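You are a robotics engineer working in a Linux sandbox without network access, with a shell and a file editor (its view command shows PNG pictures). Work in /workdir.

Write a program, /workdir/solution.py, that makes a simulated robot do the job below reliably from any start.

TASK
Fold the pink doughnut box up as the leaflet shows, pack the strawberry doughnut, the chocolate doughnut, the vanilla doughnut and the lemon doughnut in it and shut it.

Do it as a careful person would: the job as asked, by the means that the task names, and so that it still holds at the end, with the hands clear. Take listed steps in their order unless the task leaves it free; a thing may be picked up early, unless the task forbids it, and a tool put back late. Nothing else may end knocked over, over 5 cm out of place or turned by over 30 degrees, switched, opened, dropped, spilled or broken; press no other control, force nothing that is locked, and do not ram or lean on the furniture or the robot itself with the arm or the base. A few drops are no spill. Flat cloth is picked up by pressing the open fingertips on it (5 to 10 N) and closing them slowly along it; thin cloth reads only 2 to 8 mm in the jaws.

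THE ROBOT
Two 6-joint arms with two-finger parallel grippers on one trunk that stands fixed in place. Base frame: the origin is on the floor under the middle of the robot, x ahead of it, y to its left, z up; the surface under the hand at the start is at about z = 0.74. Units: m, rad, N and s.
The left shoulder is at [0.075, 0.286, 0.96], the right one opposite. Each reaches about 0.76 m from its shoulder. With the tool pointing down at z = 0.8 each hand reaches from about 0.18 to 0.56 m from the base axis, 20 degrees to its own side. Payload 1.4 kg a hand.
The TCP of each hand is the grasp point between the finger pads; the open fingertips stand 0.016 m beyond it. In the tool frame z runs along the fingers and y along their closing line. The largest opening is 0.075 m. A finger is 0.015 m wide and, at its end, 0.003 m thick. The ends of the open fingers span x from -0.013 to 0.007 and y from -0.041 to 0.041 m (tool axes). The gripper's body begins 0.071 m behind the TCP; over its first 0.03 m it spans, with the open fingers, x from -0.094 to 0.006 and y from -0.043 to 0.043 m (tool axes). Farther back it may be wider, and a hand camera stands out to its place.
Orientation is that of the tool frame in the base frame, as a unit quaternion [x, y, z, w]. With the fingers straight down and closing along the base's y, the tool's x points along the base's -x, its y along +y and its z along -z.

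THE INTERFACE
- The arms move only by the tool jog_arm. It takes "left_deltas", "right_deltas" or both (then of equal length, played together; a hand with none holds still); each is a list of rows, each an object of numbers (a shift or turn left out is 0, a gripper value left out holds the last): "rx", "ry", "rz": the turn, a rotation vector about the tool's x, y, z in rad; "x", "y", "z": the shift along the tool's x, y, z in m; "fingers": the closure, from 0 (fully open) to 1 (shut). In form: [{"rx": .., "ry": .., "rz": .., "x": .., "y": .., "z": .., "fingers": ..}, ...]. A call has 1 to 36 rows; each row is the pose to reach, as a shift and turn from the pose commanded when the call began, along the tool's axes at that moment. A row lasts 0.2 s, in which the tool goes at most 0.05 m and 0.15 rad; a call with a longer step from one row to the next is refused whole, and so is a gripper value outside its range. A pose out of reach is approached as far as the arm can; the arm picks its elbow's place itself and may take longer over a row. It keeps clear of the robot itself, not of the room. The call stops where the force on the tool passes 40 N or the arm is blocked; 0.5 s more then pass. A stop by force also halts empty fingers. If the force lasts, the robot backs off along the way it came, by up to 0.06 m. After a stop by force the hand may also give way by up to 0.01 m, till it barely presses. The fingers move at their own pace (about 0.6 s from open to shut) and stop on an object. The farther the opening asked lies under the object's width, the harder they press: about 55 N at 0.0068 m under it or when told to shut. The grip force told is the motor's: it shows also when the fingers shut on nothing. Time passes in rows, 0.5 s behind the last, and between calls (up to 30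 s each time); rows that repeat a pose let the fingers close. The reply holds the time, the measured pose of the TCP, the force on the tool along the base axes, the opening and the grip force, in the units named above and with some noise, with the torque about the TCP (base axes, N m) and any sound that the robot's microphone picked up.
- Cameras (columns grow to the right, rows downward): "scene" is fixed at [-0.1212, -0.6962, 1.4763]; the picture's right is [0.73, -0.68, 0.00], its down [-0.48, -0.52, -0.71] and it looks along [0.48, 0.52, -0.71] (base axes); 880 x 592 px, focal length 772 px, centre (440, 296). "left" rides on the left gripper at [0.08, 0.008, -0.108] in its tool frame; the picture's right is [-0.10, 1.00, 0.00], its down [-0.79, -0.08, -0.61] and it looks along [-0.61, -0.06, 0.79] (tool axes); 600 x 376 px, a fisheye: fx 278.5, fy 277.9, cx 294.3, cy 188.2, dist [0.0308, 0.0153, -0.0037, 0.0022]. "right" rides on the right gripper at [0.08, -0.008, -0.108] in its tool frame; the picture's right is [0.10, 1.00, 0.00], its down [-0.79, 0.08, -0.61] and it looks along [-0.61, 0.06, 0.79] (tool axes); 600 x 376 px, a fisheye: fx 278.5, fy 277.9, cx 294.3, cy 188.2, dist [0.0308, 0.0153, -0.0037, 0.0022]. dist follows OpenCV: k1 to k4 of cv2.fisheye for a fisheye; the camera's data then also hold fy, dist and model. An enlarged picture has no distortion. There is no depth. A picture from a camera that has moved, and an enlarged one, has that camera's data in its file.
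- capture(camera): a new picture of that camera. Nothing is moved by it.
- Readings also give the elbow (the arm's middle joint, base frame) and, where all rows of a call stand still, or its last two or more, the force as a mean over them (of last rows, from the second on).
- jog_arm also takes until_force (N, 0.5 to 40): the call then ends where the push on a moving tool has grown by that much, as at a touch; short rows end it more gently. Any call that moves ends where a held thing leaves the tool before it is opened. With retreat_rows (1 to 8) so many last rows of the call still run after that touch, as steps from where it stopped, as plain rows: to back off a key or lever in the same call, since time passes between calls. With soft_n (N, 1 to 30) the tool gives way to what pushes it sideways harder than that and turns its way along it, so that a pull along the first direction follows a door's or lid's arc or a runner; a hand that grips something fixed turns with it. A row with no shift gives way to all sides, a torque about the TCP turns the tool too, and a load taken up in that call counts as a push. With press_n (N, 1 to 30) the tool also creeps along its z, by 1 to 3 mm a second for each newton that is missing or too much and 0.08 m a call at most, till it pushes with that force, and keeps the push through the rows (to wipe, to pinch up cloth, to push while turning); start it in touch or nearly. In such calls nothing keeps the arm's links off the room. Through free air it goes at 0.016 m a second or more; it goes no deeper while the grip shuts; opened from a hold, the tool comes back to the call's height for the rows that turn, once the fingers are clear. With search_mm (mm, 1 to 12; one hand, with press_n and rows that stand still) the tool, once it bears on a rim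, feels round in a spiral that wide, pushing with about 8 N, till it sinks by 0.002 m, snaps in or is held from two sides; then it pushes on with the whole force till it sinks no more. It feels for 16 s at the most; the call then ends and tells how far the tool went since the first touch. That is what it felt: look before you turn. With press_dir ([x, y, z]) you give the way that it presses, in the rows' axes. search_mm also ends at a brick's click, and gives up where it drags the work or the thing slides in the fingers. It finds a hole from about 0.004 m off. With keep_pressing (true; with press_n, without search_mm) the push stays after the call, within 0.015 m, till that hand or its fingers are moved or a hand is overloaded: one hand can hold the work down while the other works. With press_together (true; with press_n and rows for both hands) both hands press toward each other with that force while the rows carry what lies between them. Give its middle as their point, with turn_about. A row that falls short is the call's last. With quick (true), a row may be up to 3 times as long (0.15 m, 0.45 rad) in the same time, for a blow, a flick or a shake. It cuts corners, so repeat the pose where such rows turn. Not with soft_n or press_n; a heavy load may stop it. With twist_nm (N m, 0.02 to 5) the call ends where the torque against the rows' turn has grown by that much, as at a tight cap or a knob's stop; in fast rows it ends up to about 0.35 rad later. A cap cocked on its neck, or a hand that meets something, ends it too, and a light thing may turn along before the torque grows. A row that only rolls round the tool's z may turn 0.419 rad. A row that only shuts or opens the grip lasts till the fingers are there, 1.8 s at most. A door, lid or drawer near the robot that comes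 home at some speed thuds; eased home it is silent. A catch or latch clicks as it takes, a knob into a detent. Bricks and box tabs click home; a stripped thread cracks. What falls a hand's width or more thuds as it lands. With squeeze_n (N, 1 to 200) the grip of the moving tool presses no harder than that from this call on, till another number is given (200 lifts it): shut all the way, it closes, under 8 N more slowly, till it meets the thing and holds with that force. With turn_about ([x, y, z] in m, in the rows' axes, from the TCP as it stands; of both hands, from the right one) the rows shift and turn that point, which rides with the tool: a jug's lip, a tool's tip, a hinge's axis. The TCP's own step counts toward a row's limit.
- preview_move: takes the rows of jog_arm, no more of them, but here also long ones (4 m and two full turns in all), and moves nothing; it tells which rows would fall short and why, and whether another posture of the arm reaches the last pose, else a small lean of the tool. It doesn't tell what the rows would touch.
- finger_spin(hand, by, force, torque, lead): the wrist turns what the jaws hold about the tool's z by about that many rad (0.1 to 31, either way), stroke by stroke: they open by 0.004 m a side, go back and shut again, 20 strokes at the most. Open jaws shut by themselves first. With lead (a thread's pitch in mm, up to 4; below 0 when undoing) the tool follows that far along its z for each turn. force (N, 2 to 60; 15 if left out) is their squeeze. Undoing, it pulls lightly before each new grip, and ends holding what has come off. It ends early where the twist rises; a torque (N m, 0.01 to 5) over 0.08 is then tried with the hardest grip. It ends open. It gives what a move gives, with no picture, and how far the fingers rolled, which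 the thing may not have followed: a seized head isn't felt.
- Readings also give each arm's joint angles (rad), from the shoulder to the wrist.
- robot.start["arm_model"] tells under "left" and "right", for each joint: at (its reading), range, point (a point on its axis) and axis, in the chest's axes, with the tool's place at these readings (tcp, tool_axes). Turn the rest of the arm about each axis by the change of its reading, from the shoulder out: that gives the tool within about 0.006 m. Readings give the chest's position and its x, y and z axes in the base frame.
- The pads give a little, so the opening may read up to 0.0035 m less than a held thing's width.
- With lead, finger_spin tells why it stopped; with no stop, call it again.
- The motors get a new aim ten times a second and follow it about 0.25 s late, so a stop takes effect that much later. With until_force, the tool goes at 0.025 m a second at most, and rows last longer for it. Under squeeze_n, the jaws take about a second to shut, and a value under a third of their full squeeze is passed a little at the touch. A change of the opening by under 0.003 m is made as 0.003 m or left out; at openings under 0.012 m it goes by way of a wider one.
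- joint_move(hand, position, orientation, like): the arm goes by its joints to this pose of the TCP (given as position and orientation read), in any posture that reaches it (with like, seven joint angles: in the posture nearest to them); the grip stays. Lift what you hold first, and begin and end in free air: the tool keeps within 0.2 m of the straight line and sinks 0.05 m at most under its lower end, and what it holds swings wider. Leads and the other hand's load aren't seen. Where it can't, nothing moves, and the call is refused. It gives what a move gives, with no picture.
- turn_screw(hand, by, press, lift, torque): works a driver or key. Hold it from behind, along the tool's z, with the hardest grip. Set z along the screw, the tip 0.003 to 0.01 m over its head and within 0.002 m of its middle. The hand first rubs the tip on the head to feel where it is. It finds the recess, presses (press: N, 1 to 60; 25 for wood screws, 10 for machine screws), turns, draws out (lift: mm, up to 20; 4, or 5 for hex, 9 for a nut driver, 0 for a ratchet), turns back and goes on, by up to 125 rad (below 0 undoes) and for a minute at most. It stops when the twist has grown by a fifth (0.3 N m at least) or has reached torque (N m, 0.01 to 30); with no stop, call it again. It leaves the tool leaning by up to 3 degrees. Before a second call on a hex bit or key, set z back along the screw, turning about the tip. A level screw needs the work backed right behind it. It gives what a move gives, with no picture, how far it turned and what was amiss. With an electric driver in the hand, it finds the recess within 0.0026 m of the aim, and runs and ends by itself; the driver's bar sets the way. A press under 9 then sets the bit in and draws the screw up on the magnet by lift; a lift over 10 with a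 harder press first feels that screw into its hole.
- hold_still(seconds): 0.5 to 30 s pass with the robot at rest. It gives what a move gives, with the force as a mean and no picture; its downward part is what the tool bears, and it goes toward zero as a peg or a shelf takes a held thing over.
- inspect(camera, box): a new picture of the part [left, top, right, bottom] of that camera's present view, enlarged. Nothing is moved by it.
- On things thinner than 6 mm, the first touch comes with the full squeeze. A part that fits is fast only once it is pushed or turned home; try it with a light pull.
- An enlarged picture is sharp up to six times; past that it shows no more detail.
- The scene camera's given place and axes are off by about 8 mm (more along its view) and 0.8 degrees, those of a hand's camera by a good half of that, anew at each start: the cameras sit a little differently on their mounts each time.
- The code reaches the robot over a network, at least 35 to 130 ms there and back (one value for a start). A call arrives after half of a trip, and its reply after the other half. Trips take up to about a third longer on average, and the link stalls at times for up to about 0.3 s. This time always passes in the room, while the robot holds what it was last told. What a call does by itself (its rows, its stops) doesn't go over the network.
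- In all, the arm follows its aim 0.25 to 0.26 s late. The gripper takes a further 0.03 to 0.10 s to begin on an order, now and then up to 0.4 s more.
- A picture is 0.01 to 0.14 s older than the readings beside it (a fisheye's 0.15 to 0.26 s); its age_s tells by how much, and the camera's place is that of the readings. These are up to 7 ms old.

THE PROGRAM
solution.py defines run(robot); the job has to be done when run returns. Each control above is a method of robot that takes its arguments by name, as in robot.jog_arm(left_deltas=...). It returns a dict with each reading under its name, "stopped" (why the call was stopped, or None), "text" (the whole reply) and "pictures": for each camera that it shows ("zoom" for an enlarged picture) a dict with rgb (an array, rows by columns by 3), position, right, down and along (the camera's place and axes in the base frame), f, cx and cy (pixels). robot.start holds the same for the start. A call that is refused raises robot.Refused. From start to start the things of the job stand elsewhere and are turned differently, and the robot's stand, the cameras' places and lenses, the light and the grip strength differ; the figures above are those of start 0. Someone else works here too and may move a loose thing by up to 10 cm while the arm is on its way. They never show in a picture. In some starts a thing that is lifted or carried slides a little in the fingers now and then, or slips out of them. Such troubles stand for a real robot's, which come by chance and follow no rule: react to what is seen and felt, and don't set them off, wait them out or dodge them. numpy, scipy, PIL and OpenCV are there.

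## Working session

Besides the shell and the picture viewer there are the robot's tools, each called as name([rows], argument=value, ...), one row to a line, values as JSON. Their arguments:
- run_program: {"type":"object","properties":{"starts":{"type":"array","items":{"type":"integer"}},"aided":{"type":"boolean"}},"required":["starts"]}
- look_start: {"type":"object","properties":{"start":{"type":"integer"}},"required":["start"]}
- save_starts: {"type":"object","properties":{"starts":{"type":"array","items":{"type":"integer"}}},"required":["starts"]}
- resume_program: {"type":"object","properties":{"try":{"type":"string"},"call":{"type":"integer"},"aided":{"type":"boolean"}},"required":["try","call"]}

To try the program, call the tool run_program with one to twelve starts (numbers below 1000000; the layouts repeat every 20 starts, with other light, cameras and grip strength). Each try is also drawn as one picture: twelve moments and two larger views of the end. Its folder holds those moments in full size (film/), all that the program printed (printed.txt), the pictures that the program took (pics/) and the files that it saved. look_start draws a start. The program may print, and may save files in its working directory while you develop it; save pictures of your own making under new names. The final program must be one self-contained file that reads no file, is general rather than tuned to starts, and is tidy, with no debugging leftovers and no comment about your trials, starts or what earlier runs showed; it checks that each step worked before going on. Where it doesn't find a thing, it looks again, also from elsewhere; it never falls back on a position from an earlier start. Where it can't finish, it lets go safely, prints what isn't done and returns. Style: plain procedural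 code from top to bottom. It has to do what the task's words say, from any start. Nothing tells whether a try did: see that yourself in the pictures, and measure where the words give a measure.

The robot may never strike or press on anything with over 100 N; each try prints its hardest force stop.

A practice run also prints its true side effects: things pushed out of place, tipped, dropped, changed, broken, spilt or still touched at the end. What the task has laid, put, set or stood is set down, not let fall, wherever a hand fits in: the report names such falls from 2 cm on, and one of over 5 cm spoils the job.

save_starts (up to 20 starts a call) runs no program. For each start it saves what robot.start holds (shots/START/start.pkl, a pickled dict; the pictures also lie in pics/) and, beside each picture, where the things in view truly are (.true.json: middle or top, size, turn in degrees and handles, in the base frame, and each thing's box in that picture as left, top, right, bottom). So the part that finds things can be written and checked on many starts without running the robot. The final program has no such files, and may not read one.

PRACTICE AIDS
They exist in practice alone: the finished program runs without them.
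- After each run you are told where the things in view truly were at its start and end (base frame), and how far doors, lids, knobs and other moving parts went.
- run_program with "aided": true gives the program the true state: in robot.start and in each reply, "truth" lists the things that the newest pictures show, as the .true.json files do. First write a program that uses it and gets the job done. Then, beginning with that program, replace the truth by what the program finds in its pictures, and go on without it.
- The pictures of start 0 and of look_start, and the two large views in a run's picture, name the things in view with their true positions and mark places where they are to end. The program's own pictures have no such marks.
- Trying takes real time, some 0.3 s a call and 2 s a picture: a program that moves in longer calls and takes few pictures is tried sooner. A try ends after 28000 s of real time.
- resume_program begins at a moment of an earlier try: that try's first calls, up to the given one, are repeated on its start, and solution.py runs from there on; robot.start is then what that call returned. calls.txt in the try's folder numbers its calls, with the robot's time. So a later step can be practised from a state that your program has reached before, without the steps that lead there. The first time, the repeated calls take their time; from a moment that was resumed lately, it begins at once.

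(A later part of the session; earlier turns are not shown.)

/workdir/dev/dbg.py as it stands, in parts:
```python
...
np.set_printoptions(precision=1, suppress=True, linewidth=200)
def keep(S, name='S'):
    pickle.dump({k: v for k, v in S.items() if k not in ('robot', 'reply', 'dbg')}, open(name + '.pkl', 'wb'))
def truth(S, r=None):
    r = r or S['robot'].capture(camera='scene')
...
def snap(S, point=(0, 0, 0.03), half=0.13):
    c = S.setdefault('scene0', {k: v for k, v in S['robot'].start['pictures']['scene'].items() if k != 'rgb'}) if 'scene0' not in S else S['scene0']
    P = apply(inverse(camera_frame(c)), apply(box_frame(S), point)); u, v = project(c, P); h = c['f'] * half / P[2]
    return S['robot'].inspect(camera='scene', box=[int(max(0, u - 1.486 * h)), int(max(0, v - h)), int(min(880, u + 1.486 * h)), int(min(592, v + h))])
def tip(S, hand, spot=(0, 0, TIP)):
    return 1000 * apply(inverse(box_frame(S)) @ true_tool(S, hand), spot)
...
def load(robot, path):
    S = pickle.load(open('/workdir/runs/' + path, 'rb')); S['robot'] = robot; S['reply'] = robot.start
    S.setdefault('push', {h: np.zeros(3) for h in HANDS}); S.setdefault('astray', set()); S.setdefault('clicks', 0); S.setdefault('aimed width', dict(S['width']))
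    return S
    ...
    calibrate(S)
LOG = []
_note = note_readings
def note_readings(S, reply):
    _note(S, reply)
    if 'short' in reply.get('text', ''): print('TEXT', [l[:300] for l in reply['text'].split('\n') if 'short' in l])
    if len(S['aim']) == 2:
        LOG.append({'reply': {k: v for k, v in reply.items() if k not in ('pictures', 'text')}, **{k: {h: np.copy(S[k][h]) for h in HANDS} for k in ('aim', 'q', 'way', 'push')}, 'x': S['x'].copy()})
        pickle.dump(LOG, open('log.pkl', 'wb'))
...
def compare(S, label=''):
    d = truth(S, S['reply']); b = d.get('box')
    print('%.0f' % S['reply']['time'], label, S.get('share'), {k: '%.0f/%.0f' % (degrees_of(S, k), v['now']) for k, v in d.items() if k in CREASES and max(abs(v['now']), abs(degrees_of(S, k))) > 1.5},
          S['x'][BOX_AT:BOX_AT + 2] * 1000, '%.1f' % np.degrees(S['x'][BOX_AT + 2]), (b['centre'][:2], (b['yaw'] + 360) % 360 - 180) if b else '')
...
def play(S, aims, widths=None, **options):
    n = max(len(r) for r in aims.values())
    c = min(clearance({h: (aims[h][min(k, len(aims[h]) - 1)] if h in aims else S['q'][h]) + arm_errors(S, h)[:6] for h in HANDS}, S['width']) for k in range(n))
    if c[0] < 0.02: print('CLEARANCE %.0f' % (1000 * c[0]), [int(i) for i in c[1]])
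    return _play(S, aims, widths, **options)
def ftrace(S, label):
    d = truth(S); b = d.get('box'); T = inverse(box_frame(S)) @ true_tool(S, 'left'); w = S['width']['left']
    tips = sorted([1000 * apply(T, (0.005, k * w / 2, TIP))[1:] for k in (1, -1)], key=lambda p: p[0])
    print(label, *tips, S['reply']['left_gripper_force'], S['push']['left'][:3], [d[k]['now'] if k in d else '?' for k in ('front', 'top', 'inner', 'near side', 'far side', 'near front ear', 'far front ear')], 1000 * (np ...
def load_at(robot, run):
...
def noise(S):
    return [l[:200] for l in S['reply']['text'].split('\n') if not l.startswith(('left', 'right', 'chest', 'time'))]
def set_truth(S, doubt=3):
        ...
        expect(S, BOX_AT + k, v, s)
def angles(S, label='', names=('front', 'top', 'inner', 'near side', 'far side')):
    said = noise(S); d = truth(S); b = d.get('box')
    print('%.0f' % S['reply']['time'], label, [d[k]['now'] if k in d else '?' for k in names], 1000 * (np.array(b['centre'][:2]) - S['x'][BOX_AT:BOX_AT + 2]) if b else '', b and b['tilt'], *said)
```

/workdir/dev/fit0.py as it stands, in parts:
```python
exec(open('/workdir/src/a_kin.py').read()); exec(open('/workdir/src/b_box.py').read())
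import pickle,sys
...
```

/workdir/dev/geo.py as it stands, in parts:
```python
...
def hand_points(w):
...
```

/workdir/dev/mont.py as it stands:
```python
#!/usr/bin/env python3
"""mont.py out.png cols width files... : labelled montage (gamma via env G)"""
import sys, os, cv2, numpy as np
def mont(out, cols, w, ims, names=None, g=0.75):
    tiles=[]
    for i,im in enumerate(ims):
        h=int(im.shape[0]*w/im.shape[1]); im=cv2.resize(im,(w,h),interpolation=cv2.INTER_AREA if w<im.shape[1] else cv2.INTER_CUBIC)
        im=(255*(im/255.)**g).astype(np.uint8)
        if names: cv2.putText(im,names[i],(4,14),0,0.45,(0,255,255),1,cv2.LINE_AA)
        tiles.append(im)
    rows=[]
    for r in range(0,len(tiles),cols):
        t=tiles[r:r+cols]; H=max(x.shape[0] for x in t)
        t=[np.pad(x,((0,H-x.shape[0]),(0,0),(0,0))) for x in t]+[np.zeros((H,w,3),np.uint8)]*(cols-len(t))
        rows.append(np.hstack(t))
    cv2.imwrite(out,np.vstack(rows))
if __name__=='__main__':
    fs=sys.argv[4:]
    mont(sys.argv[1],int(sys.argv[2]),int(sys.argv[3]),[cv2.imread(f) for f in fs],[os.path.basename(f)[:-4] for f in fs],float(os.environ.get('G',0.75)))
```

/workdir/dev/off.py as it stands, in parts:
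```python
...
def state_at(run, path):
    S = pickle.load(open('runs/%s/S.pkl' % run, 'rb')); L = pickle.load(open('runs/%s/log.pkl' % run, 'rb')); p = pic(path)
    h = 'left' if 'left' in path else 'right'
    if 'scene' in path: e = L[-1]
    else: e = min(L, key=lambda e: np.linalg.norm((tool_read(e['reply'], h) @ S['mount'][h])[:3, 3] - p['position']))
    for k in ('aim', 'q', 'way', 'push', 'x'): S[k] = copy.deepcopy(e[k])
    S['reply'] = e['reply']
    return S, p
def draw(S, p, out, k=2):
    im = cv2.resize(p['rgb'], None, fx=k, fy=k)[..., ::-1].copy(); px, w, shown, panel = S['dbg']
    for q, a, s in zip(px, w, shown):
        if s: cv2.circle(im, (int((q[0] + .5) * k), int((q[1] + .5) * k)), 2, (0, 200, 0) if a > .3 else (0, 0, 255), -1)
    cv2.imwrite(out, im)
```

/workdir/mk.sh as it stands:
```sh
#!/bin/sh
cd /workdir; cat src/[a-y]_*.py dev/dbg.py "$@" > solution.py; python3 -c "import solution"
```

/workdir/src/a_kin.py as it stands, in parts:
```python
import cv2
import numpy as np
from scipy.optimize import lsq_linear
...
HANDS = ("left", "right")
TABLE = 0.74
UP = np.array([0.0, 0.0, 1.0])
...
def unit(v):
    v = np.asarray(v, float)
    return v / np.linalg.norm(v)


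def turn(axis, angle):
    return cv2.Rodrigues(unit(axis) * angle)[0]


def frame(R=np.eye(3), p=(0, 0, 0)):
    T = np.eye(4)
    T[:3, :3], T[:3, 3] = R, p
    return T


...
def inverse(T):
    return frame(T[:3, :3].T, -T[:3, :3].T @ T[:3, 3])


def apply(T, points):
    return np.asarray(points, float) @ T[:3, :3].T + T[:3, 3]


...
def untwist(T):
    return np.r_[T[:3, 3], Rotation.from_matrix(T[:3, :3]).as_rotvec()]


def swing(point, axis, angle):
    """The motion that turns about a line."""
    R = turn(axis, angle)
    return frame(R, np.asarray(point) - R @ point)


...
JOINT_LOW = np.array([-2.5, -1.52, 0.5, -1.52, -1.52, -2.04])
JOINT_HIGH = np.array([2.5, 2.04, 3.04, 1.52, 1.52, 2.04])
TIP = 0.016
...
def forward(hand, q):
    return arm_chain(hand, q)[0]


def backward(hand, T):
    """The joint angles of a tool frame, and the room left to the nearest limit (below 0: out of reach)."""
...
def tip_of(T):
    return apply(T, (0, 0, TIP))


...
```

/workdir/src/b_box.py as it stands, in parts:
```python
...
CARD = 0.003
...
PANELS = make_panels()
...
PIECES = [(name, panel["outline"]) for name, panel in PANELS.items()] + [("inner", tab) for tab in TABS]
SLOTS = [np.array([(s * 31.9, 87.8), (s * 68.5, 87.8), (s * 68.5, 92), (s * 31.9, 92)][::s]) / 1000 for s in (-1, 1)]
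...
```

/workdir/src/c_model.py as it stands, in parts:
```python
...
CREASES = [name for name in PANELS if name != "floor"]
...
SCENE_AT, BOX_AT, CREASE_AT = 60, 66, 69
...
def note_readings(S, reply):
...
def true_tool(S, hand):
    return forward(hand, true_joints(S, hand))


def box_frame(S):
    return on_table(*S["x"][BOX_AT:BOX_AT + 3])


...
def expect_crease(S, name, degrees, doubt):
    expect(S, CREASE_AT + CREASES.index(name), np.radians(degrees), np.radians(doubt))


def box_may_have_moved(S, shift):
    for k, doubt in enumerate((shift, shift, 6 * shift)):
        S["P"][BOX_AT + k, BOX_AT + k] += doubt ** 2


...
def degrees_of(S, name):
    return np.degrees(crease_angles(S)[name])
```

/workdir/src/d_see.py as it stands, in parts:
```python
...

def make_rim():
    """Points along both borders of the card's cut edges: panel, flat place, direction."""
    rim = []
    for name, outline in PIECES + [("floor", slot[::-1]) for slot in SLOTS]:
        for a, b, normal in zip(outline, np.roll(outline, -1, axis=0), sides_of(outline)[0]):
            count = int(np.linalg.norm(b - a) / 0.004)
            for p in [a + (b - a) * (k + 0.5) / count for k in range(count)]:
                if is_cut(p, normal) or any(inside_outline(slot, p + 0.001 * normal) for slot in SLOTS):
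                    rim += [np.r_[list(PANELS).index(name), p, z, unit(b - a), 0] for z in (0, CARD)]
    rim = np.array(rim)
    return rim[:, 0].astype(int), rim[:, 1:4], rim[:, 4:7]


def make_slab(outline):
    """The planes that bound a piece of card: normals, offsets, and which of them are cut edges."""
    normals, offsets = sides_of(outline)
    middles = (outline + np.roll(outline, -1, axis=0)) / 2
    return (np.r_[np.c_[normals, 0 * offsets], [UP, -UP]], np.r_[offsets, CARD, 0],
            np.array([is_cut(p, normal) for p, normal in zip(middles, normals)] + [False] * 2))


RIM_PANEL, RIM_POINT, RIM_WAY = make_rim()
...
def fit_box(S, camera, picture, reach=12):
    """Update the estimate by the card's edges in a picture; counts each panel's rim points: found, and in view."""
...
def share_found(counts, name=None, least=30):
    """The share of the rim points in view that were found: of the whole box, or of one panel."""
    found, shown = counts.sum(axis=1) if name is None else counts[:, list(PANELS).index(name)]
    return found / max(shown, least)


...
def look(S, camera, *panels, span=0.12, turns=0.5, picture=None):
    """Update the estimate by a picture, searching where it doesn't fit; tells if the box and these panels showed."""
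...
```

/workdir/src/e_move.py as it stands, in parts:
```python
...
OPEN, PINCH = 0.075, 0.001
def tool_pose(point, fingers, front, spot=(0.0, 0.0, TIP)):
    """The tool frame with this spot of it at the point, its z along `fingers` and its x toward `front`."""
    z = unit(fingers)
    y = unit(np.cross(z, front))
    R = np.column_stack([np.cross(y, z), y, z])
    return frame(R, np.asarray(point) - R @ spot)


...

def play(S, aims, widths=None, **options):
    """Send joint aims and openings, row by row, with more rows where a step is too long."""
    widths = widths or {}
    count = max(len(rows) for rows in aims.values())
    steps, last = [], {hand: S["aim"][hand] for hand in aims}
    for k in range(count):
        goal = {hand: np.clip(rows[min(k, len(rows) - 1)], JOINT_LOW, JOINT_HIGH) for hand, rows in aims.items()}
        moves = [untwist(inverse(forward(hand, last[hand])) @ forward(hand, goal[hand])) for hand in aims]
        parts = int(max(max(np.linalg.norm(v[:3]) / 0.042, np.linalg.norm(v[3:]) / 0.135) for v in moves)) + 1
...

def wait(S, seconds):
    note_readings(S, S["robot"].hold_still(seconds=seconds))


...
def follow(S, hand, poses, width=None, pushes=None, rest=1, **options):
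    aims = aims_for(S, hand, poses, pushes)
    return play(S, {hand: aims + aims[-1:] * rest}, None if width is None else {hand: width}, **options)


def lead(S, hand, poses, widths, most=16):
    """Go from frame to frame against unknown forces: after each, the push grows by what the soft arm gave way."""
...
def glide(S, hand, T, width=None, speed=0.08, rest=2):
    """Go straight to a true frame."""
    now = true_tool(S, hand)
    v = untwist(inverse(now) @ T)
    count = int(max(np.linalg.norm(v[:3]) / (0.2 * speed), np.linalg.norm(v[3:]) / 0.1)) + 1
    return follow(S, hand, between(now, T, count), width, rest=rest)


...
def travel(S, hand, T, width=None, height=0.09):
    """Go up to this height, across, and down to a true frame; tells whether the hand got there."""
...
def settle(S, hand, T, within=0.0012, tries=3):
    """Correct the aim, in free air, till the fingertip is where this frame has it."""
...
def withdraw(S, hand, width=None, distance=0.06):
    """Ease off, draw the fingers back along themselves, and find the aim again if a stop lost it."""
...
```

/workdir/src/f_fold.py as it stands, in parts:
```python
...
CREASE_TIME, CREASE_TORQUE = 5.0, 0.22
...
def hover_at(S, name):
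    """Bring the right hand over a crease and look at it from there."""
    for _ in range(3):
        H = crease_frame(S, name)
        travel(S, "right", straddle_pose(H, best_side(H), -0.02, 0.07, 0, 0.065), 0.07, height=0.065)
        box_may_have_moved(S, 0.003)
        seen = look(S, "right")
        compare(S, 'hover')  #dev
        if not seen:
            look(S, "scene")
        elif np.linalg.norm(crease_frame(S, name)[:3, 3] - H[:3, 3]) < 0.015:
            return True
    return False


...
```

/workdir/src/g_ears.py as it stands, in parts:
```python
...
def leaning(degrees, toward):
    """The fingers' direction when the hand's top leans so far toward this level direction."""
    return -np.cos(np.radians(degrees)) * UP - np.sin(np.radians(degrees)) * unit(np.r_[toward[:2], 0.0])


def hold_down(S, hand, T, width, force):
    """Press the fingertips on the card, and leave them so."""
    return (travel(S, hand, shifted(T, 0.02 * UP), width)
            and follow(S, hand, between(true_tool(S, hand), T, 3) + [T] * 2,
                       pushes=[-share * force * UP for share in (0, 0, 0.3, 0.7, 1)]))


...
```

```bash
cd /workdir
cat > src/h_front.py <<'E'


# ---------------------------------------------------------------- the front wall

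# The left hand's way over the front wall: its inner fingertip's y and z and its opening in mm, and its lean in degrees.
SWEEP = np.array([(206, 4, 0, 40), (186, 4, 0, 40), (184, 17, 0, 40), (179, 35, 0, 40), (168, 52, 0, 40),
                  (153, 65, 0, 40), (137, 74, 10, 40), (120, 80, 22, 40), (101, 84, 35, 40), (84, 83, 47, 40),
                  (73, 76, 55, 40), (66, 66, 56, 40), (62, 55, 53, 32)], float)
# And on down, astride the wall, with the downward push in N.
CATCH = np.array([(63, 43, 46, 24, 6), (65, 31, 39, 17, 9), (68, 21, 34, 12, 12), (75, 15, 26, 10, 12)], float)
DESCENT = np.array([(76, 8, 24, 0, 13), (78, 4, 22, 0, 15), (83, 4, 16, 0, 11), (86, 4, 12.5, 0, 8)], float)


def front_pose(S, y, z, width, lean):
    """The left hand across the front wall (in mm): it leans outward or, to leave room, toward the near side."""
    T = tool_pose((0.004, y / 1000, z / 1000), leaning(lean, (0, 1)), (-1, 0, 0), (0, 0, 0))
    corner = np.array([0.005, -np.sign(T[1, 1]) * width / 2000, TIP])
    return box_frame(S) @ T @ frame(turn((0, -1, 0), np.radians(30 * (1 - lean / 40)))) @ frame(p=-corner)


def halved(stations):
    """The stations after the first, with one more between each two."""
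    steps = np.arange(0.5, len(stations) - 0.9, 0.5)
    return np.column_stack([np.interp(steps, range(len(stations)), column) for column in stations.T])


def push_down_astride(S, stations):
    for *station, down in stations:
        if not follow(S, "left", [front_pose(S, *station)] * 2, station[2] / 1000, [-down * UP] * 2):
            return False
        ftrace(S, '%d %d' % tuple(station[:2]))  #dev
    return True


def sweep_front(S):
    """Lift the front wall by its lip, curl its inner wall over the ears, and end astride both."""
    if not travel(S, "left", front_pose(S, 206, 35, 0, 40), 0.0):
        return False
    box_may_have_moved(S, 0.002)
    look(S, "left")
    compare(S, 'front')  #dev
    stations = halved(SWEEP)
    if not (glide(S, "left", front_pose(S, *SWEEP[0]))
            and lead(S, "left", [front_pose(S, *station) for station in stations], stations[:, 2] / 1000)
            and push_down_astride(S, CATCH)):
        return False
    for name, degrees, doubt in (("front", 90.5, 1), ("top", 30, 12), ("inner", 120, 6),
                                 ("near side", 86, 2), ("far side", 86, 2)):
        expect_crease(S, name, degrees, doubt)
    return True


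def draw_box(S, goal):
    """Slide the box by its front wall to this place and turn, and go down astride that wall."""
    start, poses = S["x"][BOX_AT:BOX_AT + 3].copy(), []
    for share in np.linspace(0, 1, 12)[1:]:
        S["x"][BOX_AT:BOX_AT + 3] = start + share * (goal - start)
        poses.append(front_pose(S, 77, 15, 22, 10 * (1 - share)))
    follow(S, "left", poses, 0.022, [np.array([0, 2.0, -5.0])] * len(poses), rest=2)
    ftrace(S, 'drawn')  #dev
    box_may_have_moved(S, 0.006)
    look(S, "left")
    compare(S, 'drawn')  #dev
    return push_down_astride(S, DESCENT) and tip_of(true_tool(S, "left"))[2] < TABLE + 0.015


def press_tabs(S):
    """Press on the front wall's top with the right hand, the left one setting the inner wall, till both tabs click."""
    def pose(y, z):
        return box_frame(S) @ tool_pose((0.062, y, z), leaning(24, (1, -1)), (-0.5, -1, 0), (-0.003, 0, TIP))

    S["clicks"] = 0
    expect_crease(S, "top", 50, 10)
    travel(S, "right", pose(0.03, 0.075), 0.0, height=0.07)
    for _ in range(3):
        glide(S, "right", pose(0.088, 0.075))
        box_may_have_moved(S, 0.002)
        look(S, "right", "top")
        compare(S, 'press')  #dev
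        glide(S, "right", pose(0.089, 0.063))
        settle(S, "right", pose(0.089, 0.061))
        if follow(S, "right", [pose(0.089, 0.052)] * 8, pushes=-np.outer((3, 6, 10, 15, 20, 24, 27, 27), UP)):
            print(tip(S, 'right'), S['reply']['right_wrist_force'], end=' '); angles(S)  #dev
            for width in (0.006, 0.0125, 0.006, 0.016):
                if S["clicks"] < 2:
                    play(S, {"left": [S["aim"]["left"]] * 4}, {"left": width})
                    angles(S, width)  #dev
        withdraw(S, "right", distance=0.025)
        expect_crease(S, "top", 75, 8)
        expect_crease(S, "inner", 103, 8)
        if S["clicks"] >= 2:
            break
    travel(S, "right", pose(-0.05, 0.1), height=0.07)
    return S["clicks"] >= 2


def hold_floor(S):
    T = box_frame(S) @ tool_pose((0, -0.05, CARD), leaning(25, (0, -1)), (0, -1, 0))
    return hold_down(S, "right", T, 0.07, 22)
E
python3 - <<'E'
import re
s=open('/workdir/dev/dbg.py').read()
s=s.replace("if c[0] < 0.02: print('CLEARANCE","if c[0] < 0.005: print('CLEARANCE")
s=s.replace("    if 'short' in reply.get('text', ''): print('TEXT', [l[:300] for l in reply['text'].split('\\n') if 'short' in l])","    if 'short' in reply.get('text', ''): print('TEXT', [l[:5] + l[52:170] for l in reply['text'].split('\\n') if 'short' in l]); ALERTS.append('%.0f short' % reply['time'])\n    if reply.get('stopped'): ALERTS.append('%.0f %s' % (reply['time'], reply['stopped'][:70]))")
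s=s.replace("LOG = []","LOG = []; ALERTS = []")
s=s.replace("def keep(S, name='S'):\n","def keep(S, name='S'):\n    print('ALERTS', ALERTS)\n")
s=s.replace("S['reply']['left_gripper_force'], S['push']['left'][:3], [d[k]['now'] if k in d else '?' for k in ('front', 'top', 'inner', 'near side', 'far side', 'near front ear', 'far front ear')], 1000 * (np.array(b['centre'][:2]) - S['x'][BOX_AT:BOX_AT + 2]), S['reply'].get('sound', ''))","S['reply']['left_gripper_force'], [round(d[k]['now']) if k in d else '?' for k in ('front', 'top', 'inner')], 1000 * (np.array(b['centre'][:2]) - S['x'][BOX_AT:BOX_AT + 2]), (b['yaw'] + 360) % 360 - 180, b['tilt'])")
s=s.replace("{k: '%.0f/%.0f' % (degrees_of(S, k), v['now']) for k, v in d.items() if k in CREASES and max(abs(v['now']), abs(degrees_of(S, k))) > 1.5},","' '.join('%s %.0f/%.0f' % (k, degrees_of(S, k), v['now']) for k, v in d.items() if k in CREASES and (abs(v['now'] - degrees_of(S, k)) > 2.5 or k in label)),")
s=s.replace("names=('front', 'top', 'inner', 'near side', 'far side')","names=('front', 'top', 'inner')")
s=s.replace("('left', 'right', 'chest', 'time'))]","('left', 'right', 'chest', 'time', 'stops'))]")
open('/workdir/dev/dbg.py','w').write(s)
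E
cat > dev/exp27.py <<'E'
def run(robot):
    S = load(robot, '030_start2/S.pkl')
    print(sweep_front(S))
    withdraw(S, 'right')
    travel(S, 'right', box_frame(S) @ tool_pose((0.03, -0.05, 0.08), leaning(25, (0, -1)), (0, -1, 0)), 0.0, height=0.07)
    print(draw_box(S, np.array([0.35, -0.14, 0.0])))
    print(press_tabs(S))
    angles(S, 'end')
    keep(S)
E
./mk.sh dev/exp27.py
```

```text
(no output)
```

resume_program(try="030_start2", call=170, aided=true)

```text
start 2: the program ran to its end; ended at 451 s after 63 calls; force stops 0; side effects: doughnut box is still touched; picture: runs/042_start2/film.png
truly, at the start (base frame, m): pink doughnut box middle [0.439, -0.141, 0.741], turned 176.0 degrees; strawberry doughnut middle [0.399, 0.247, 0.755], turned 175.0 degrees; pink doughnut box inside top [0.439, -0.143, 0.743], turned 176.0 degrees; chocolate doughnut middle [0.392, 0.162, 0.755], turned -114.0 degrees; vanilla doughnut middle [0.484, 0.241, 0.754], turned -44.0 degrees; lemon doughnut middle [0.477, 0.156, 0.755], turned 25.0 degrees; pink doughnut box right side middle [0.324, -0.133, 0.741], turned to 0.0 degrees (shut 90.0, open 0.0); doughnut tray middle [0.438, 0.201, 0.745], turned -94.0 degrees; pink doughnut box right front ear middle [0.333, -0.01, 0.741], turned to -0.0 degrees (shut 90.0, open 0.0); pink doughnut box right back ear middle [0.315, -0.252, 0.741], turned to 0.0 degrees (shut 90.0, open 0.0); pink doughnut box inner wall middle [0.452, 0.034, 0.741], turned to 0.0 degrees (shut 90.0, open 0.0); pink doughnut box front wall middle [0.448, -0.021, 0.741], turned to -0.0 degrees (shut 90.0, open 0.0); pink doughnut box wall top middle [0.45, 0.007, 0.741], turned to 0.0 degrees (shut 90.0, open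 0.0); pink doughnut box back wall middle [0.43, -0.261, 0.741], turned to 0.0 degrees (shut 90.0, open 0.0); pink doughnut box left side middle [0.555, -0.149, 0.741], turned to 0.0 degrees (shut 90.0, open 0.0); pink doughnut box right lid wing middle [0.316, -0.372, 0.741], turned to 0.0 degrees (shut 90.0, open 0.0)
truly, at the end (base frame, m): pink doughnut box middle [0.359, -0.177, 0.741], turned -178.0 degrees; strawberry doughnut middle [0.399, 0.247, 0.755], turned 175.0 degrees; pink doughnut box inside top [0.359, -0.179, 0.743], turned -178.0 degrees; chocolate doughnut middle [0.392, 0.162, 0.755], turned -114.0 degrees; vanilla doughnut middle [0.484, 0.241, 0.754], turned -44.0 degrees; lemon doughnut middle [0.477, 0.156, 0.755], turned 25.0 degrees; pink doughnut box front wall middle [0.356, -0.08, 0.766], turned to 89.4 degrees (shut 90.0, open 0.0); pink doughnut box inner wall middle [0.357, -0.087, 0.767], turned to 96.9 degrees (shut 90.0, open 0.0); pink doughnut box wall top middle [0.357, -0.084, 0.79], turned to 82.1 degrees (shut 90.0, open 0.0); pink doughnut box right front ear middle [0.294, -0.085, 0.766], turned to 89.6 degrees (shut 90.0, open 0.0); pink doughnut box left back ear middle [0.427, -0.268, 0.766], turned to 89.9 degrees (shut 90.0, open 0.0); pink doughnut box left side middle [0.451, -0.174, 0.766], turned to 88.9 degrees (shut 90.0, open 0.0); pink doughnut box right side middle [0.267, -0.18, 0.766], turned to 88.9 degrees (shut 90.0, open 0.0); pink doughnut box back wall middle [0.363, -0.298, 0.742], turned to 0.0 degrees (shut 90.0, open 0.0); pink doughnut box right back ear middle [0.297, -0.272, 0.766], turned to 89.3 degrees (shut 90.0, open 0.0); pink doughnut box lid middle [0.366, -0.413, 0.742], turned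 to -0.0 degrees (shut 90.0, open 0.0)
truly, parts that move: pink doughnut box right side turns from 90 (shut) to 0 (open) degrees: 0 at the start, 0 to 88.9 on the way, 88.9 at the end; pink doughnut box right front ear turns from 90 (shut) to 0 (open) degrees: -0 at the start, -0 to 102.6 on the way, 89.6 at the end; pink doughnut box right back ear turns from 90 (shut) to 0 (open) degrees: 0 at the start, 0 to 89.6 on the way, 89.3 at the end; pink doughnut box inner wall turns from 90 (shut) to 0 (open) degrees: 0 at the start, 0 to 121.8 on the way, 96.9 at the end; pink doughnut box front wall turns from 90 (shut) to 0 (open) degrees: -0 at the start, -0 to 92.5 on the way, 89.4 at the end; pink doughnut box wall top turns from 90 (shut) to 0 (open) degrees: 0 at the start, -0.6 to 82.2 on the way, 82.1 at the end; pink doughnut box back wall turns from 90 (shut) to 0 (open) degrees: 0 at the start, -1 to 0 on the way, 0 at the end; pink doughnut box left side turns from 90 (shut) to 0 (open) degrees: 0 at the start, 0 to 88.9 on the way, 88.9 at the end
374 front near 0.84 front -0/0 [ 343.5 -247.2] -0.3 ([0.34, -0.246], 0.0)
63 43 [56.5 53.4] [97.5 32.8] 0.6 [91, 14, 84] [-2.5  1.2] 0.0 0
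stopped: stopped in row 4 (left hand): the held thing left the tool; the commanded pose is now the measured one
False
stopped: stopped in row 14 (left hand): the held thing left the tool; the commanded pose is now the measured one
drawn [35.5 41.6] [57.3 38.1] 2.5 [90, 14, 116] [ 11. -39.] 1.0 0
412 drawn search 0.57 top 0/14 inner 17/116 front -0/90 near side 80/84 [ 354.7 -172.5] 1.4 ([0.361, -0.179], 1.0)
76 8 [60.  37.4] [84.  35.9] 9.2 [90, 19, 119] [ 6.3 -6.5] 1.0 0
78 4 [62.3 28.8] [85.3 27.4] 12.1 [90, 32, 119] [ 6.3 -6.5] 1.0 0
stopped: stopped in row 2 (left hand): the held thing left the tool; the commanded pose is now the measured one
False
426 press search top 0.03 0/0 front -0/90 inner 17/122 far side 82/88 near side 80/88 [ 354.7 -172.5] 1.4 ([0.36, -0.176], 1.0)
CLEARANCE 4 [4, 14]
CLEARANCE 4 [4, 14]
CLEARANCE -15 [46, 14]
[60.8 84.3 52.9] [4.3, 1.5, 22.3] 440  [90.3, 55.7, 114.9] [ 4.3 -3.5] 0
CLEARANCE 5 [4, 14]
442 0.006 [90.2, 64.9, 114.9] [ 4.3 -4.5] 1
443 0.0125 [90.4, 69.1, 108.4] [ 4.3 -4.5] 0
CLEARANCE 5 [4, 14]
445 0.006 [89.8, 73.0, 107.2] [ 4.3 -4.5] 1
CLEARANCE 5 [4, 14]
446 0.016 [90.5, 82.2, 96.9] [ 4.3 -4.5] 0 heard: click, click
CLEARANCE -7 [4, 14]
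True
451 end [89.4, 82.1, 96.9] [ 4.3 -4.5] 0
ALERTS ['404 stopped in row 4 (left hand): the held thing left the tool; the comman', '412 stopped in row 14 (left hand): the held thing left the tool; the comma', '418 stopped in row 2 (left hand): the held thing left the tool; the comman']
```

```bash
cd /workdir && python3 - <<'E'
s=open('src/e_move.py').read()
a=s.index('def play('); b=s.index('def wait(')
s=s[:a]+'''def short_steps(S, aims):
    """The rows of joint aims, with more between them where a step is too long: (number of the row, aims)."""
    steps, last = [], {hand: S["aim"][hand] for hand in aims}
    for k in range(max(len(rows) for rows in aims.values())):
        goal = {hand: np.clip(rows[min(k, len(rows) - 1)], JOINT_LOW, JOINT_HIGH) for hand, rows in aims.items()}
        moves = [untwist(inverse(forward(hand, last[hand])) @ forward(hand, goal[hand])) for hand in aims]
        parts = int(max(max(np.linalg.norm(v[:3]) / 0.042, np.linalg.norm(v[3:]) / 0.135) for v in moves)) + 1
        steps += [(k, {hand: last[hand] + (goal[hand] - last[hand]) * (i + 1) / parts for hand in aims})
                  for i in range(parts)]
        last = goal
    return steps


def jog(S, steps, widths, **options):
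    """One call of jog_arm with these steps."""
    deltas = {}
    for hand in steps[0][1]:
        back = inverse(forward(hand, S["aim"][hand]))
        rows = deltas[hand + "_deltas"] = []
        for k, goal in steps:
            rows.append(dict(zip(("x", "y", "z", "rx", "ry", "rz"), untwist(back @ forward(hand, goal[hand])).tolist())))
            if hand in widths:
                S["aimed width"][hand] = widths[hand][min(k, len(widths[hand]) - 1)]
                rows[-1]["fingers"] = float(np.clip(1 - S["aimed width"][hand] / OPEN, 0, 1))
        S["aim"][hand] = steps[-1][1][hand]
    reply = S["robot"].jog_arm(**deltas, **options)
    note_readings(S, reply)
    S["clicks"] += str(reply.get("heard")).count("click")
    return reply


def play(S, aims, widths=None, **options):
    """Send joint aims and openings row by row; goes on after a grip has lost its touch, but after no other stop."""
    widths = {hand: np.ravel(values) for hand, values in (widths or {}).items()}
    steps = short_steps(S, aims)
    while steps:
        reply = jog(S, steps[:36], widths, **options)
        if not reply["stopped"] and "out of reach" not in reply["text"]:
            steps = steps[36:]
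            continue
        wanted, lost = dict(S["aim"]), HANDS if reply["stopped"] else list(steps[0][1])
        S["astray"].update(lost)
        S["aim"].update({hand: S["q"][hand].copy() for hand in lost})
        slip = re.search(r"row (\\d+).*left the tool", str(reply["stopped"]))
        if not slip:
            for hand in lost:
                S["way"][hand], S["push"][hand] = np.zeros(6), np.zeros(3)
            return False
        steps = steps[min(int(slip[1]), len(steps)) - 1:]
        rest = short_steps(S, {hand: [goal.get(hand, wanted[hand]) for _, goal in steps] for hand in HANDS})
        steps = [(steps[k][0], goal) for k, goal in rest]
    return True


'''+s[b:]
open('src/e_move.py','w').write(s)
s=open('src/a_kin.py').read()
s=s.replace("import cv2\n","import re\n\nimport cv2\n",1)
open('src/a_kin.py','w').write(s)
s=open('src/h_front.py').read()
s=s.replace('''    start, poses = S["x"][BOX_AT:BOX_AT + 3].copy(), []
    for share in np.linspace(0, 1, 12)[1:]:
        S["x"][BOX_AT:BOX_AT + 3] = start + share * (goal - start)
        poses.append(front_pose(S, 77, 15, 22, 10 * (1 - share)))
    follow(S, "left", poses, 0.022, [np.array([0, 2.0, -5.0])] * len(poses), rest=2)
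''','''    start, poses = S["x"][BOX_AT:BOX_AT + 3].copy(), []
    height = 1000 * (tip_of(true_tool(S, "left"))[2] - TABLE)
    for share in np.r_[np.linspace(0, 1, 9), 1]:
        S["x"][BOX_AT:BOX_AT + 3] = start + share * (goal - start)
        poses.append(front_pose(S, 78, height, 20, 10 * (1 - share)))
    S["push"]["left"] = -3 * UP
    lead(S, "left", poses, 0.02, most=8)
''')
open('src/h_front.py','w').write(s)
E
./mk.sh dev/exp27.py
```

```text
(no output)
```

resume_program(try="030_start2", call=170, aided=true)

```text
start 2: the program ran to its end; ended at 499 s after 116 calls; force stops 0; side effects: doughnut box is still touched; doughnut box inner is still touched; picture: runs/043_start2/film.png
truly, at the start (base frame, m): pink doughnut box middle [0.439, -0.141, 0.741], turned 176.0 degrees; strawberry doughnut middle [0.399, 0.247, 0.755], turned 175.0 degrees; pink doughnut box inside top [0.439, -0.143, 0.743], turned 176.0 degrees; chocolate doughnut middle [0.392, 0.162, 0.755], turned -114.0 degrees; vanilla doughnut middle [0.484, 0.241, 0.754], turned -44.0 degrees; lemon doughnut middle [0.477, 0.156, 0.755], turned 25.0 degrees; pink doughnut box right side middle [0.324, -0.133, 0.741], turned to 0.0 degrees (shut 90.0, open 0.0); doughnut tray middle [0.438, 0.201, 0.745], turned -94.0 degrees; pink doughnut box right front ear middle [0.333, -0.01, 0.741], turned to -0.0 degrees (shut 90.0, open 0.0); pink doughnut box right back ear middle [0.315, -0.252, 0.741], turned to 0.0 degrees (shut 90.0, open 0.0); pink doughnut box inner wall middle [0.452, 0.034, 0.741], turned to 0.0 degrees (shut 90.0, open 0.0); pink doughnut box front wall middle [0.448, -0.021, 0.741], turned to -0.0 degrees (shut 90.0, open 0.0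); pink doughnut box wall top middle [0.45, 0.007, 0.741], turned to 0.0 degrees (shut 90.0, open 0.0); pink doughnut box back wall middle [0.43, -0.261, 0.741], turned to 0.0 degrees (shut 90.0, open 0.0); pink doughnut box left side middle [0.555, -0.149, 0.741], turned to 0.0 degrees (shut 90.0, open 0.0); pink doughnut box right lid wing middle [0.316, -0.372, 0.741], turned to 0.0 degrees (shut 90.0, open 0.0)
truly, at the end (base frame, m): pink doughnut box middle [0.337, -0.132, 0.741], turned -180.0 degrees; strawberry doughnut middle [0.399, 0.247, 0.755], turned 175.0 degrees; pink doughnut box inside top [0.337, -0.133, 0.743], turned -180.0 degrees; chocolate doughnut middle [0.392, 0.162, 0.755], turned -114.0 degrees; vanilla doughnut middle [0.484, 0.241, 0.754], turned -44.0 degrees; lemon doughnut middle [0.477, 0.156, 0.755], turned 25.0 degrees; pink doughnut box front wall middle [0.337, -0.035, 0.766], turned to 90.6 degrees (shut 90.0, open 0.0); pink doughnut box inner wall middle [0.337, -0.041, 0.769], turned to 119.9 degrees (shut 90.0, open 0.0); pink doughnut box wall top middle [0.337, -0.039, 0.791], turned to 59.5 degrees (shut 90.0, open 0.0); pink doughnut box right front ear middle [0.274, -0.038, 0.767], turned to 90.0 degrees (shut 90.0, open 0.0); pink doughnut box left back ear middle [0.402, -0.225, 0.766], turned to 90.0 degrees (shut 90.0, open 0.0); pink doughnut box left side middle [0.429, -0.132, 0.766], turned to 87.9 degrees (shut 90.0, open 0.0); pink doughnut box right side middle [0.244, -0.132, 0.766], turned to 87.9 degrees (shut 90.0, open 0.0); pink doughnut box back wall middle [0.337, -0.252, 0.742], turned to 0.0 degrees (shut 90.0, open 0.0); pink doughnut box right back ear middle [0.271, -0.225, 0.766], turned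 to 89.4 degrees (shut 90.0, open 0.0); pink doughnut box left lid wing middle [0.443, -0.371, 0.742], turned to 1.2 degrees (shut 90.0, open 0.0)
truly, parts that move: pink doughnut box right side turns from 90 (shut) to 0 (open) degrees: 0 at the start, 0 to 87.9 on the way, 87.9 at the end; pink doughnut box right front ear turns from 90 (shut) to 0 (open) degrees: -0 at the start, -0 to 100.9 on the way, 90 at the end; pink doughnut box right back ear turns from 90 (shut) to 0 (open) degrees: 0 at the start, 0 to 89.6 on the way, 89.4 at the end; pink doughnut box inner wall turns from 90 (shut) to 0 (open) degrees: 0 at the start, 0 to 123.1 on the way, 119.9 at the end; pink doughnut box front wall turns from 90 (shut) to 0 (open) degrees: -0 at the start, -0 to 92.2 on the way, 90.6 at the end; pink doughnut box wall top turns from 90 (shut) to 0 (open) degrees: 0 at the start, -0.6 to 59.5 on the way, 59.5 at the end; pink doughnut box back wall turns from 90 (shut) to 0 (open) degrees: 0 at the start, -1 to 1 on the way, 0 at the end; pink doughnut box left side turns from 90 (shut) to 0 (open) degrees: 0 at the start, 0 to 87.9 on the way, 87.9 at the end
374 front near 0.84 front -0/0 [ 343.5 -247.2] -0.3 ([0.34, -0.246], 0.0)
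63 43 [57.1 52. ] [98.1 31.6] 1.0 [91, 13, 87] [-2.5  1.2] 0.0 0
65 31 [56.3 43.6] [93.1 30.5] 1.4 [91, 12, 103] [-2.5  1.2] 0.0 0
68 21 [58.9 23.3] [92.9 14.9] 6.1 [90, 25, 118] [-2.5  1.2] 0.0 0
75 15 [67.4  9.6] [93.   4.5] 1.1 [90, 35, 122] [-2.5  1.2] 0.0 0
True
drawn [80.7  8.7] [99.6  9. ] 3.4 [90, 43, 122] [-6.  5.] 0.0 2
428 drawn near 0.72 top 29/43 [ 345.6 -139.4] -0.2 ([0.343, -0.135], 0.0)
76 8 [78.6  5.5] [102.5   5.5] 0.1 [90, 38, 121] [-7.6 10.4] 0.0 0
78 4 [78.8  6.9] [101.9   6.9] 11.6 [90, 37, 122] [-7.6 10.4] 0.0 0
83 4 [83.9  6.3] [100.7   6.3] 9.3 [90, 45, 123] [-7.6  8.4] 0.0 0
86 4 [86.9  5. ] [101.   5.] 16.6 [90, 49, 123] [-7.6  8.4] 0.0 0
True
439 press near top 0.77 0/1  [ 341. -138.] 0.1 ([0.338, -0.131], 0.0)
CLEARANCE -13 [46, 14]
[62.1 73.9 30.1] [2.2, 1.1, 17.7] 448  [90.5, 51.3, 121.4] [-3.  7.] 0
449 0.006 [90.6, 56.4, 121.1] [-3.  7.] 0
452 0.0125 [90.6, 56.7, 120.8] [-3.  7.] 0
454 0.006 [90.6, 57.3, 120.5] [-3.  7.] 0
456 0.016 [90.5, 57.3, 120.5] [-3.  7.] 0
CLEARANCE -9 [46, 14]
459 press near top 0.87 0/0 inner 103/120 top 40/57 near side 85/88 [ 340.6 -139. ] 0.0 ([0.338, -0.131], 0.0)
CLEARANCE -14 [46, 14]
[61.2 74.4 30.1] [2.4, 1.3, 16.0] 468  [90.5, 57.2, 120.1] [-2.6  8. ] 0
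470 0.006 [90.6, 58.5, 120.6] [-3.6  8. ] 0
472 0.0125 [90.6, 58.7, 120.5] [-3.6  8. ] 0
473 0.006 [90.6, 59.1, 120.3] [-3.6  8. ] 0
475 0.016 [90.6, 59.2, 120.2] [-3.6  8. ] 0
CLEARANCE -11 [46, 14]
478 press near top 0.87 0/0 inner 102/120 top 19/59 near side 85/88 [ 339.7 -139.4] 0.0 ([0.337, -0.131], 0.0)
CLEARANCE -8 [46, 14]
[59.6 72.5 29.6] [2.2, 0.7, 15.6] 488  [90.6, 59.3, 120.1] [-2.7  8.4] 0
490 0.006 [90.6, 59.4, 120.0] [-2.7  8.4] 0
491 0.0125 [90.6, 59.5, 119.9] [-2.7  8.4] 0
493 0.006 [90.6, 59.5, 119.9] [-2.7  7.4] 0
495 0.016 [90.6, 59.5, 119.9] [-2.7  7.4] 0
CLEARANCE -5 [46, 14]
False
499 end [90.6, 59.5, 119.9] [-2.7  7.4] 0
ALERTS ['403 stopped in row 4 (left hand): the held thing left the tool; the comman', '407 stopped in row 3 (left hand): the held thing left the tool; the comman', '408 stopped in row 2 (left hand): the held thing left the tool; the comman', '413 stopped in row 3 (left hand): the held thing left the tool; the comman']
```

```bash
cd /workdir && ls runs/043_start2/pics | grep png | tr '\n' ' '; cat > a.py <<'E'
from dev.off import *
import glob
fs = sorted(glob.glob('runs/043_start2/pics/*right.png'))
S, p = state_at('043_start2', fs[0]); print(fs[0], S['reply']['time'])
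x, P = S['x'].copy(), S['P'].copy()
for k, (d, reach) in enumerate(((0.002, 12), (0.008, 28))):
    S['x'], S['P'] = x.copy(), P.copy(); box_may_have_moved(S, d); expect_crease(S, 'top', 50, 10); expect_crease(S, 'inner', 122, 5)
    c = fit_box(S, 'right', p, reach); print(share_found(c), S['x'][BOX_AT:BOX_AT+3]*1000, tip(S, 'right'), degrees_of(S, 'top')); draw(S, p, '/tmp/d%d.png' % k, 1.5)
    print({n: tuple(c[:, i]) for i, n in enumerate(PANELS) if c[1, i]})
E
python3 a.py; python3 dev/mont.py /tmp/m.png 2 800 /tmp/d0.png /tmp/d1.png
```

```text
213_left.png 215_left.png 243_scene.png 246_scene.png 250_scene.png 253_scene.png 267_scene.png 268_left.png 270_scene.png 272_scene.png 274_scene.png 276_scene.png 279_right.png 285_scene.png 287_scene.png 289_scene.png 291_scene.png 293_scene.png 296_right.png 302_scene.png 304_scene.png 306_scene.png 308_scene.png 310_scene.png 313_right.png 319_scene.png 321_scene.png 323_scene.png 325_scene.png 327_scene.png 330_scene.png runs/043_start2/pics/279_right.png 438.6
0.8666666666666667 [ 341.2 -139.2    1.1] [65.4 84.7 74.8] 50.0
{'front': (np.int64(0), np.int64(1)), 'top': (np.int64(0), np.int64(1)), 'near side': (np.int64(4), np.int64(6)), 'far side': (np.int64(22), np.int64(22))}
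0.8125 [ 341.  -131.7    0.4] [65.6 77.2 74.8] 47.535269877506025
{'front': (np.int64(1), np.int64(1)), 'top': (np.int64(1), np.int64(1)), 'inner': (np.int64(1), np.int64(1)), 'near side': (np.int64(2), np.int64(4)), 'far side': (np.int64(21), np.int64(23)), 'far front ear': (np.int64(0), np.int64(2))}
```

View /tmp/m.png

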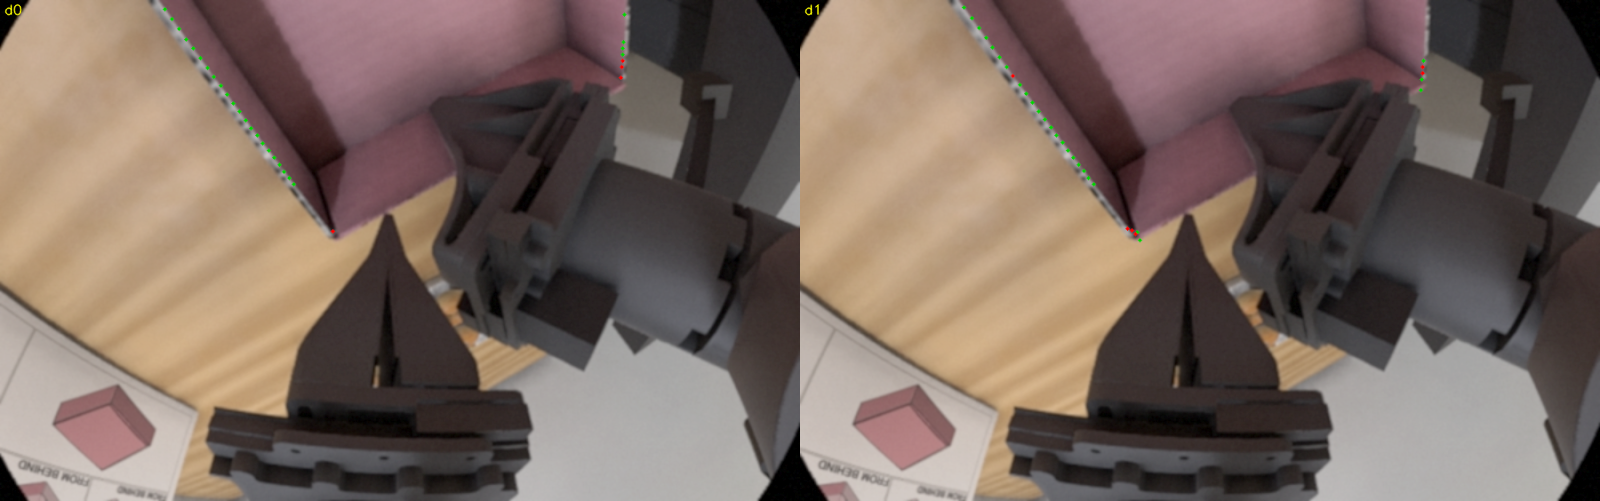

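```bash
cd /workdir && python3 - <<'E'
s=open('src/d_see.py').read()
old=s[s.index('def make_rim'):s.index('def make_slab')]
new='''def make_rim():
    """Points along the borders of both faces of each piece: panel, flat place, direction."""
    rim = []
    for name, outline in PIECES + [("floor", slot[::-1]) for slot in SLOTS]:
        for a, b in zip(outline, np.roll(outline, -1, axis=0)):
            count = int(np.linalg.norm(b - a) / 0.004)
            rim += [np.r_[list(PANELS).index(name), a + (b - a) * (k + 0.5) / count, z, unit(b - a), 0]
                    for k in range(count) for z in (0, CARD)]
    rim = np.array(rim)
    return rim[:, 0].astype(int), rim[:, 1:4], rim[:, 4:7]


'''
s=s.replace(old,new)
open('src/d_see.py','w').write(s)
E
./mk.sh dev/exp27.py; cat > a.py <<'E'
from dev.off import *
import glob
print(len(RIM_PANEL))
for k, f in enumerate(('279_right', '268_left')):
    S, p = state_at('043_start2', 'runs/043_start2/pics/%s.png' % f); h = f[4:]
    box_may_have_moved(S, 0.004); expect_crease(S, 'top', 50, 10); expect_crease(S, 'inner', 122, 5)
    t = time.time(); print(tip(S, h)); look(S, h, picture=p); print(S['share'], S['x'][BOX_AT:BOX_AT+3]*1000, tip(S, h), degrees_of(S, 'top'), time.time() - t); draw(S, p, '/tmp/d%d.png' % k, 1.5)
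E
python3 a.py; python3 dev/mont.py /tmp/m.png 2 800 /tmp/d0.png /tmp/d1.png
```

```text
3084
[60.6 85.1 74.8]
near 0.80 [ 341.  -132.8    0.4] [65.5 78.3 74.8] 45.179805098407535 0.45697546005249023
[ 8.5 90.2 11.4]
near 0.57 [ 347.6 -140.    -4.5] [10.4 90.  11. ] 48.28764308051376 0.30240726470947266
```

View /tmp/m.png

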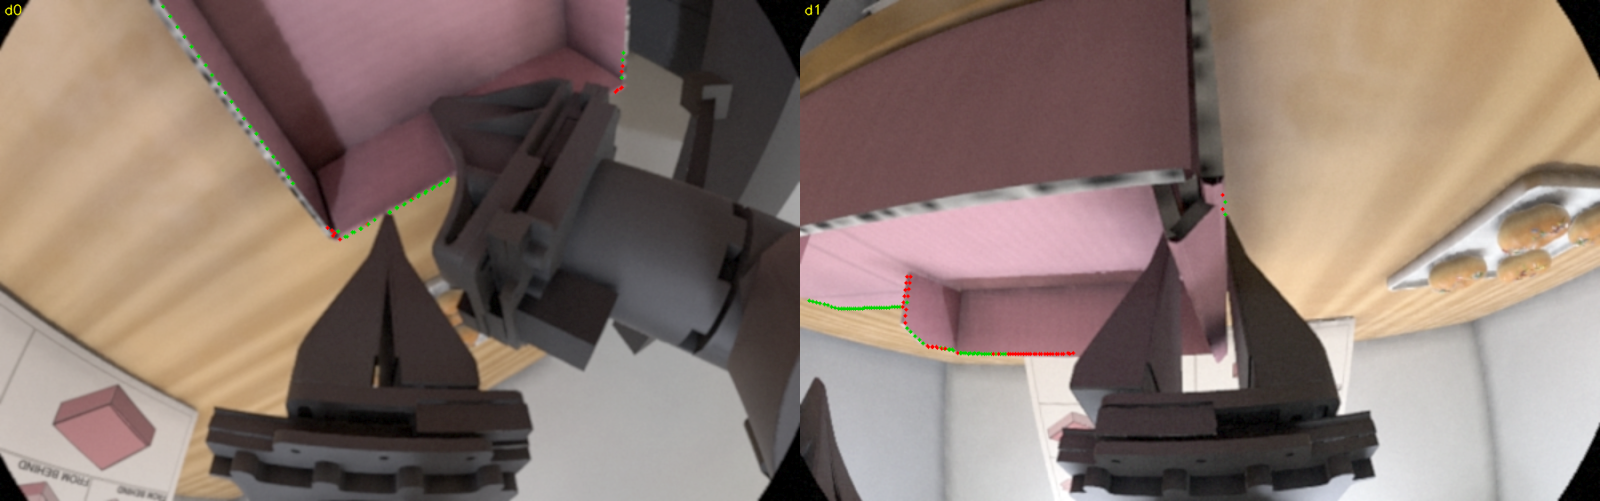

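```bash
cd /workdir && python3 - <<'E'
s=open('src/h_front.py').read()
s=s.replace('''    box_may_have_moved(S, 0.006)
    look(S, "left")
    compare(S, 'drawn')  #dev
''','')
s=s.replace('''    expect_crease(S, "top", 50, 10)
''','''    expect_crease(S, "top", 50, 10)
    box_may_have_moved(S, 0.007)
''').replace('look(S, "right", "top")','look(S, "right")')
open('src/h_front.py','w').write(s)
E
cat > src/i_lid.py <<'E'


# ---------------------------------------------------------------- the back wall, the lid's wings and its flap

# The right fingertips' way behind the lid: degrees about the back wall's crease, and mm from it.
LID_SWEEP = np.array([(0, 250), (6, 249), (14, 247), (24, 243), (36, 237), (50, 228), (64, 214), (78, 190), (89, 152),
                      (98, 122), (105, 106)], float)


def behind_lid(S, degrees, radius, lean=46):
    point = (-0.025, -0.0965 - radius / 1000 * np.cos(np.radians(degrees)), 0.002 + radius / 1000 * np.sin(np.radians(degrees)))
    return box_frame(S) @ tool_pose(point, leaning(lean, (-0.25, -1)), (-1, 0.25, 0))


def tip_box(S, T, degrees):
    """With the left hand at T on the front wall, tip the box's rear up."""
    B = box_frame(S)
    return follow(S, "left", [swing(apply(B, (0, 0.098, 0)), B[:3, 0], -np.radians(d)) @ T for d in degrees], rest=2)


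def raise_back(S):
    """Tip the box so that the right hand gets under the flap, and push the lid up till the back wall stands."""
    if not travel(S, "right", behind_lid(S, 9, 290), 0.0):
        return False
    box_may_have_moved(S, 0.003)
    look(S, "right")
    compare(S, 'behind')  #dev
    T = true_tool(S, "left")
    tip_box(S, T, (0, 2, 4, 6, 7))
    angles(S, 'tipped', ('front', 'back', 'lid', 'flap')); snap(S, (0, -0.15, 0.03), 0.22)  #dev
    glide(S, "right", behind_lid(S, 0, 285), rest=0)
    path = [behind_lid(S, *station) for station in halved(np.r_[[(0, 275)], LID_SWEEP])]
    follow(S, "right", path[:8])
    angles(S, 'under', ('front', 'back', 'lid', 'flap')); snap(S, (0, -0.15, 0.03), 0.22)  #dev
    tip_box(S, T, (5, 3, 1, 0))
    follow(S, "left", [T] * 2, pushes=[-12 * UP] * 2)
    follow(S, "right", path[8:], pushes=[np.array([0, 2.0, 0])] * len(path))
    wait(S, CREASE_TIME)
    angles(S, 'up', ('front', 'back', 'lid', 'flap')); snap(S, (0, -0.15, 0.03), 0.22)  #dev
    follow(S, "right", [behind_lid(S, *station) for station in ((95, 115), (80, 130), (60, 160), (42, 200), (35, 260))])
    angles(S, 'rest', ('front', 'back', 'lid', 'flap'))  #dev
    expect_crease(S, "back", 52, 8)
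    expect_crease(S, "lid", 12, 8)
    return True
E
./mk.sh dev/exp27.py; cat > a.py <<'E'
from dev.geo import *
for y in (-0.12, -0.205):
  for x in (0.34, 0.37):
    S = mk(x, y)
    print(x, y, ['%.2f' % backward('right', behind_lid(S, *s))[1] for s in [(9,290),(0,285)] + list(LID_SWEEP) + [(60,160),(42,200),(35,260)]], '%.0f' % (1000*(apply(behind_lid(S,0,250), hand_points(0))[:,2] - TABLE)[-200:].min()), '%.0f' % (1000*apply(behind_lid(S,105,106), (0.082,0,-0.113))[0]))
E
python3 a.py
```

```text
0.34 -0.12 ['0.10', '0.20', '0.35', '0.30', '0.24', '0.19', '0.16', '0.17', '0.26', '0.47', '0.72', '0.72', '0.67', '0.52', '0.31', '0.06'] 21 213
0.37 -0.12 ['0.06', '0.16', '0.31', '0.27', '0.21', '0.17', '0.15', '0.17', '0.27', '0.49', '0.72', '0.72', '0.73', '0.52', '0.31', '0.05'] 21 243
0.34 -0.205 ['-0.68', '-0.58', '-0.05', '-0.08', '-0.11', '-0.13', '-0.12', '-0.08', '0.01', '0.19', '0.44', '0.63', '0.73', '0.24', '0.05', '-0.24'] 21 213
0.37 -0.205 ['-1.01', '-0.91', '-0.17', '-0.19', '-0.20', '-0.19', '-0.16', '-0.10', '0.01', '0.20', '0.45', '0.63', '0.72', '0.24', '0.02', '-0.30'] 21 243
```

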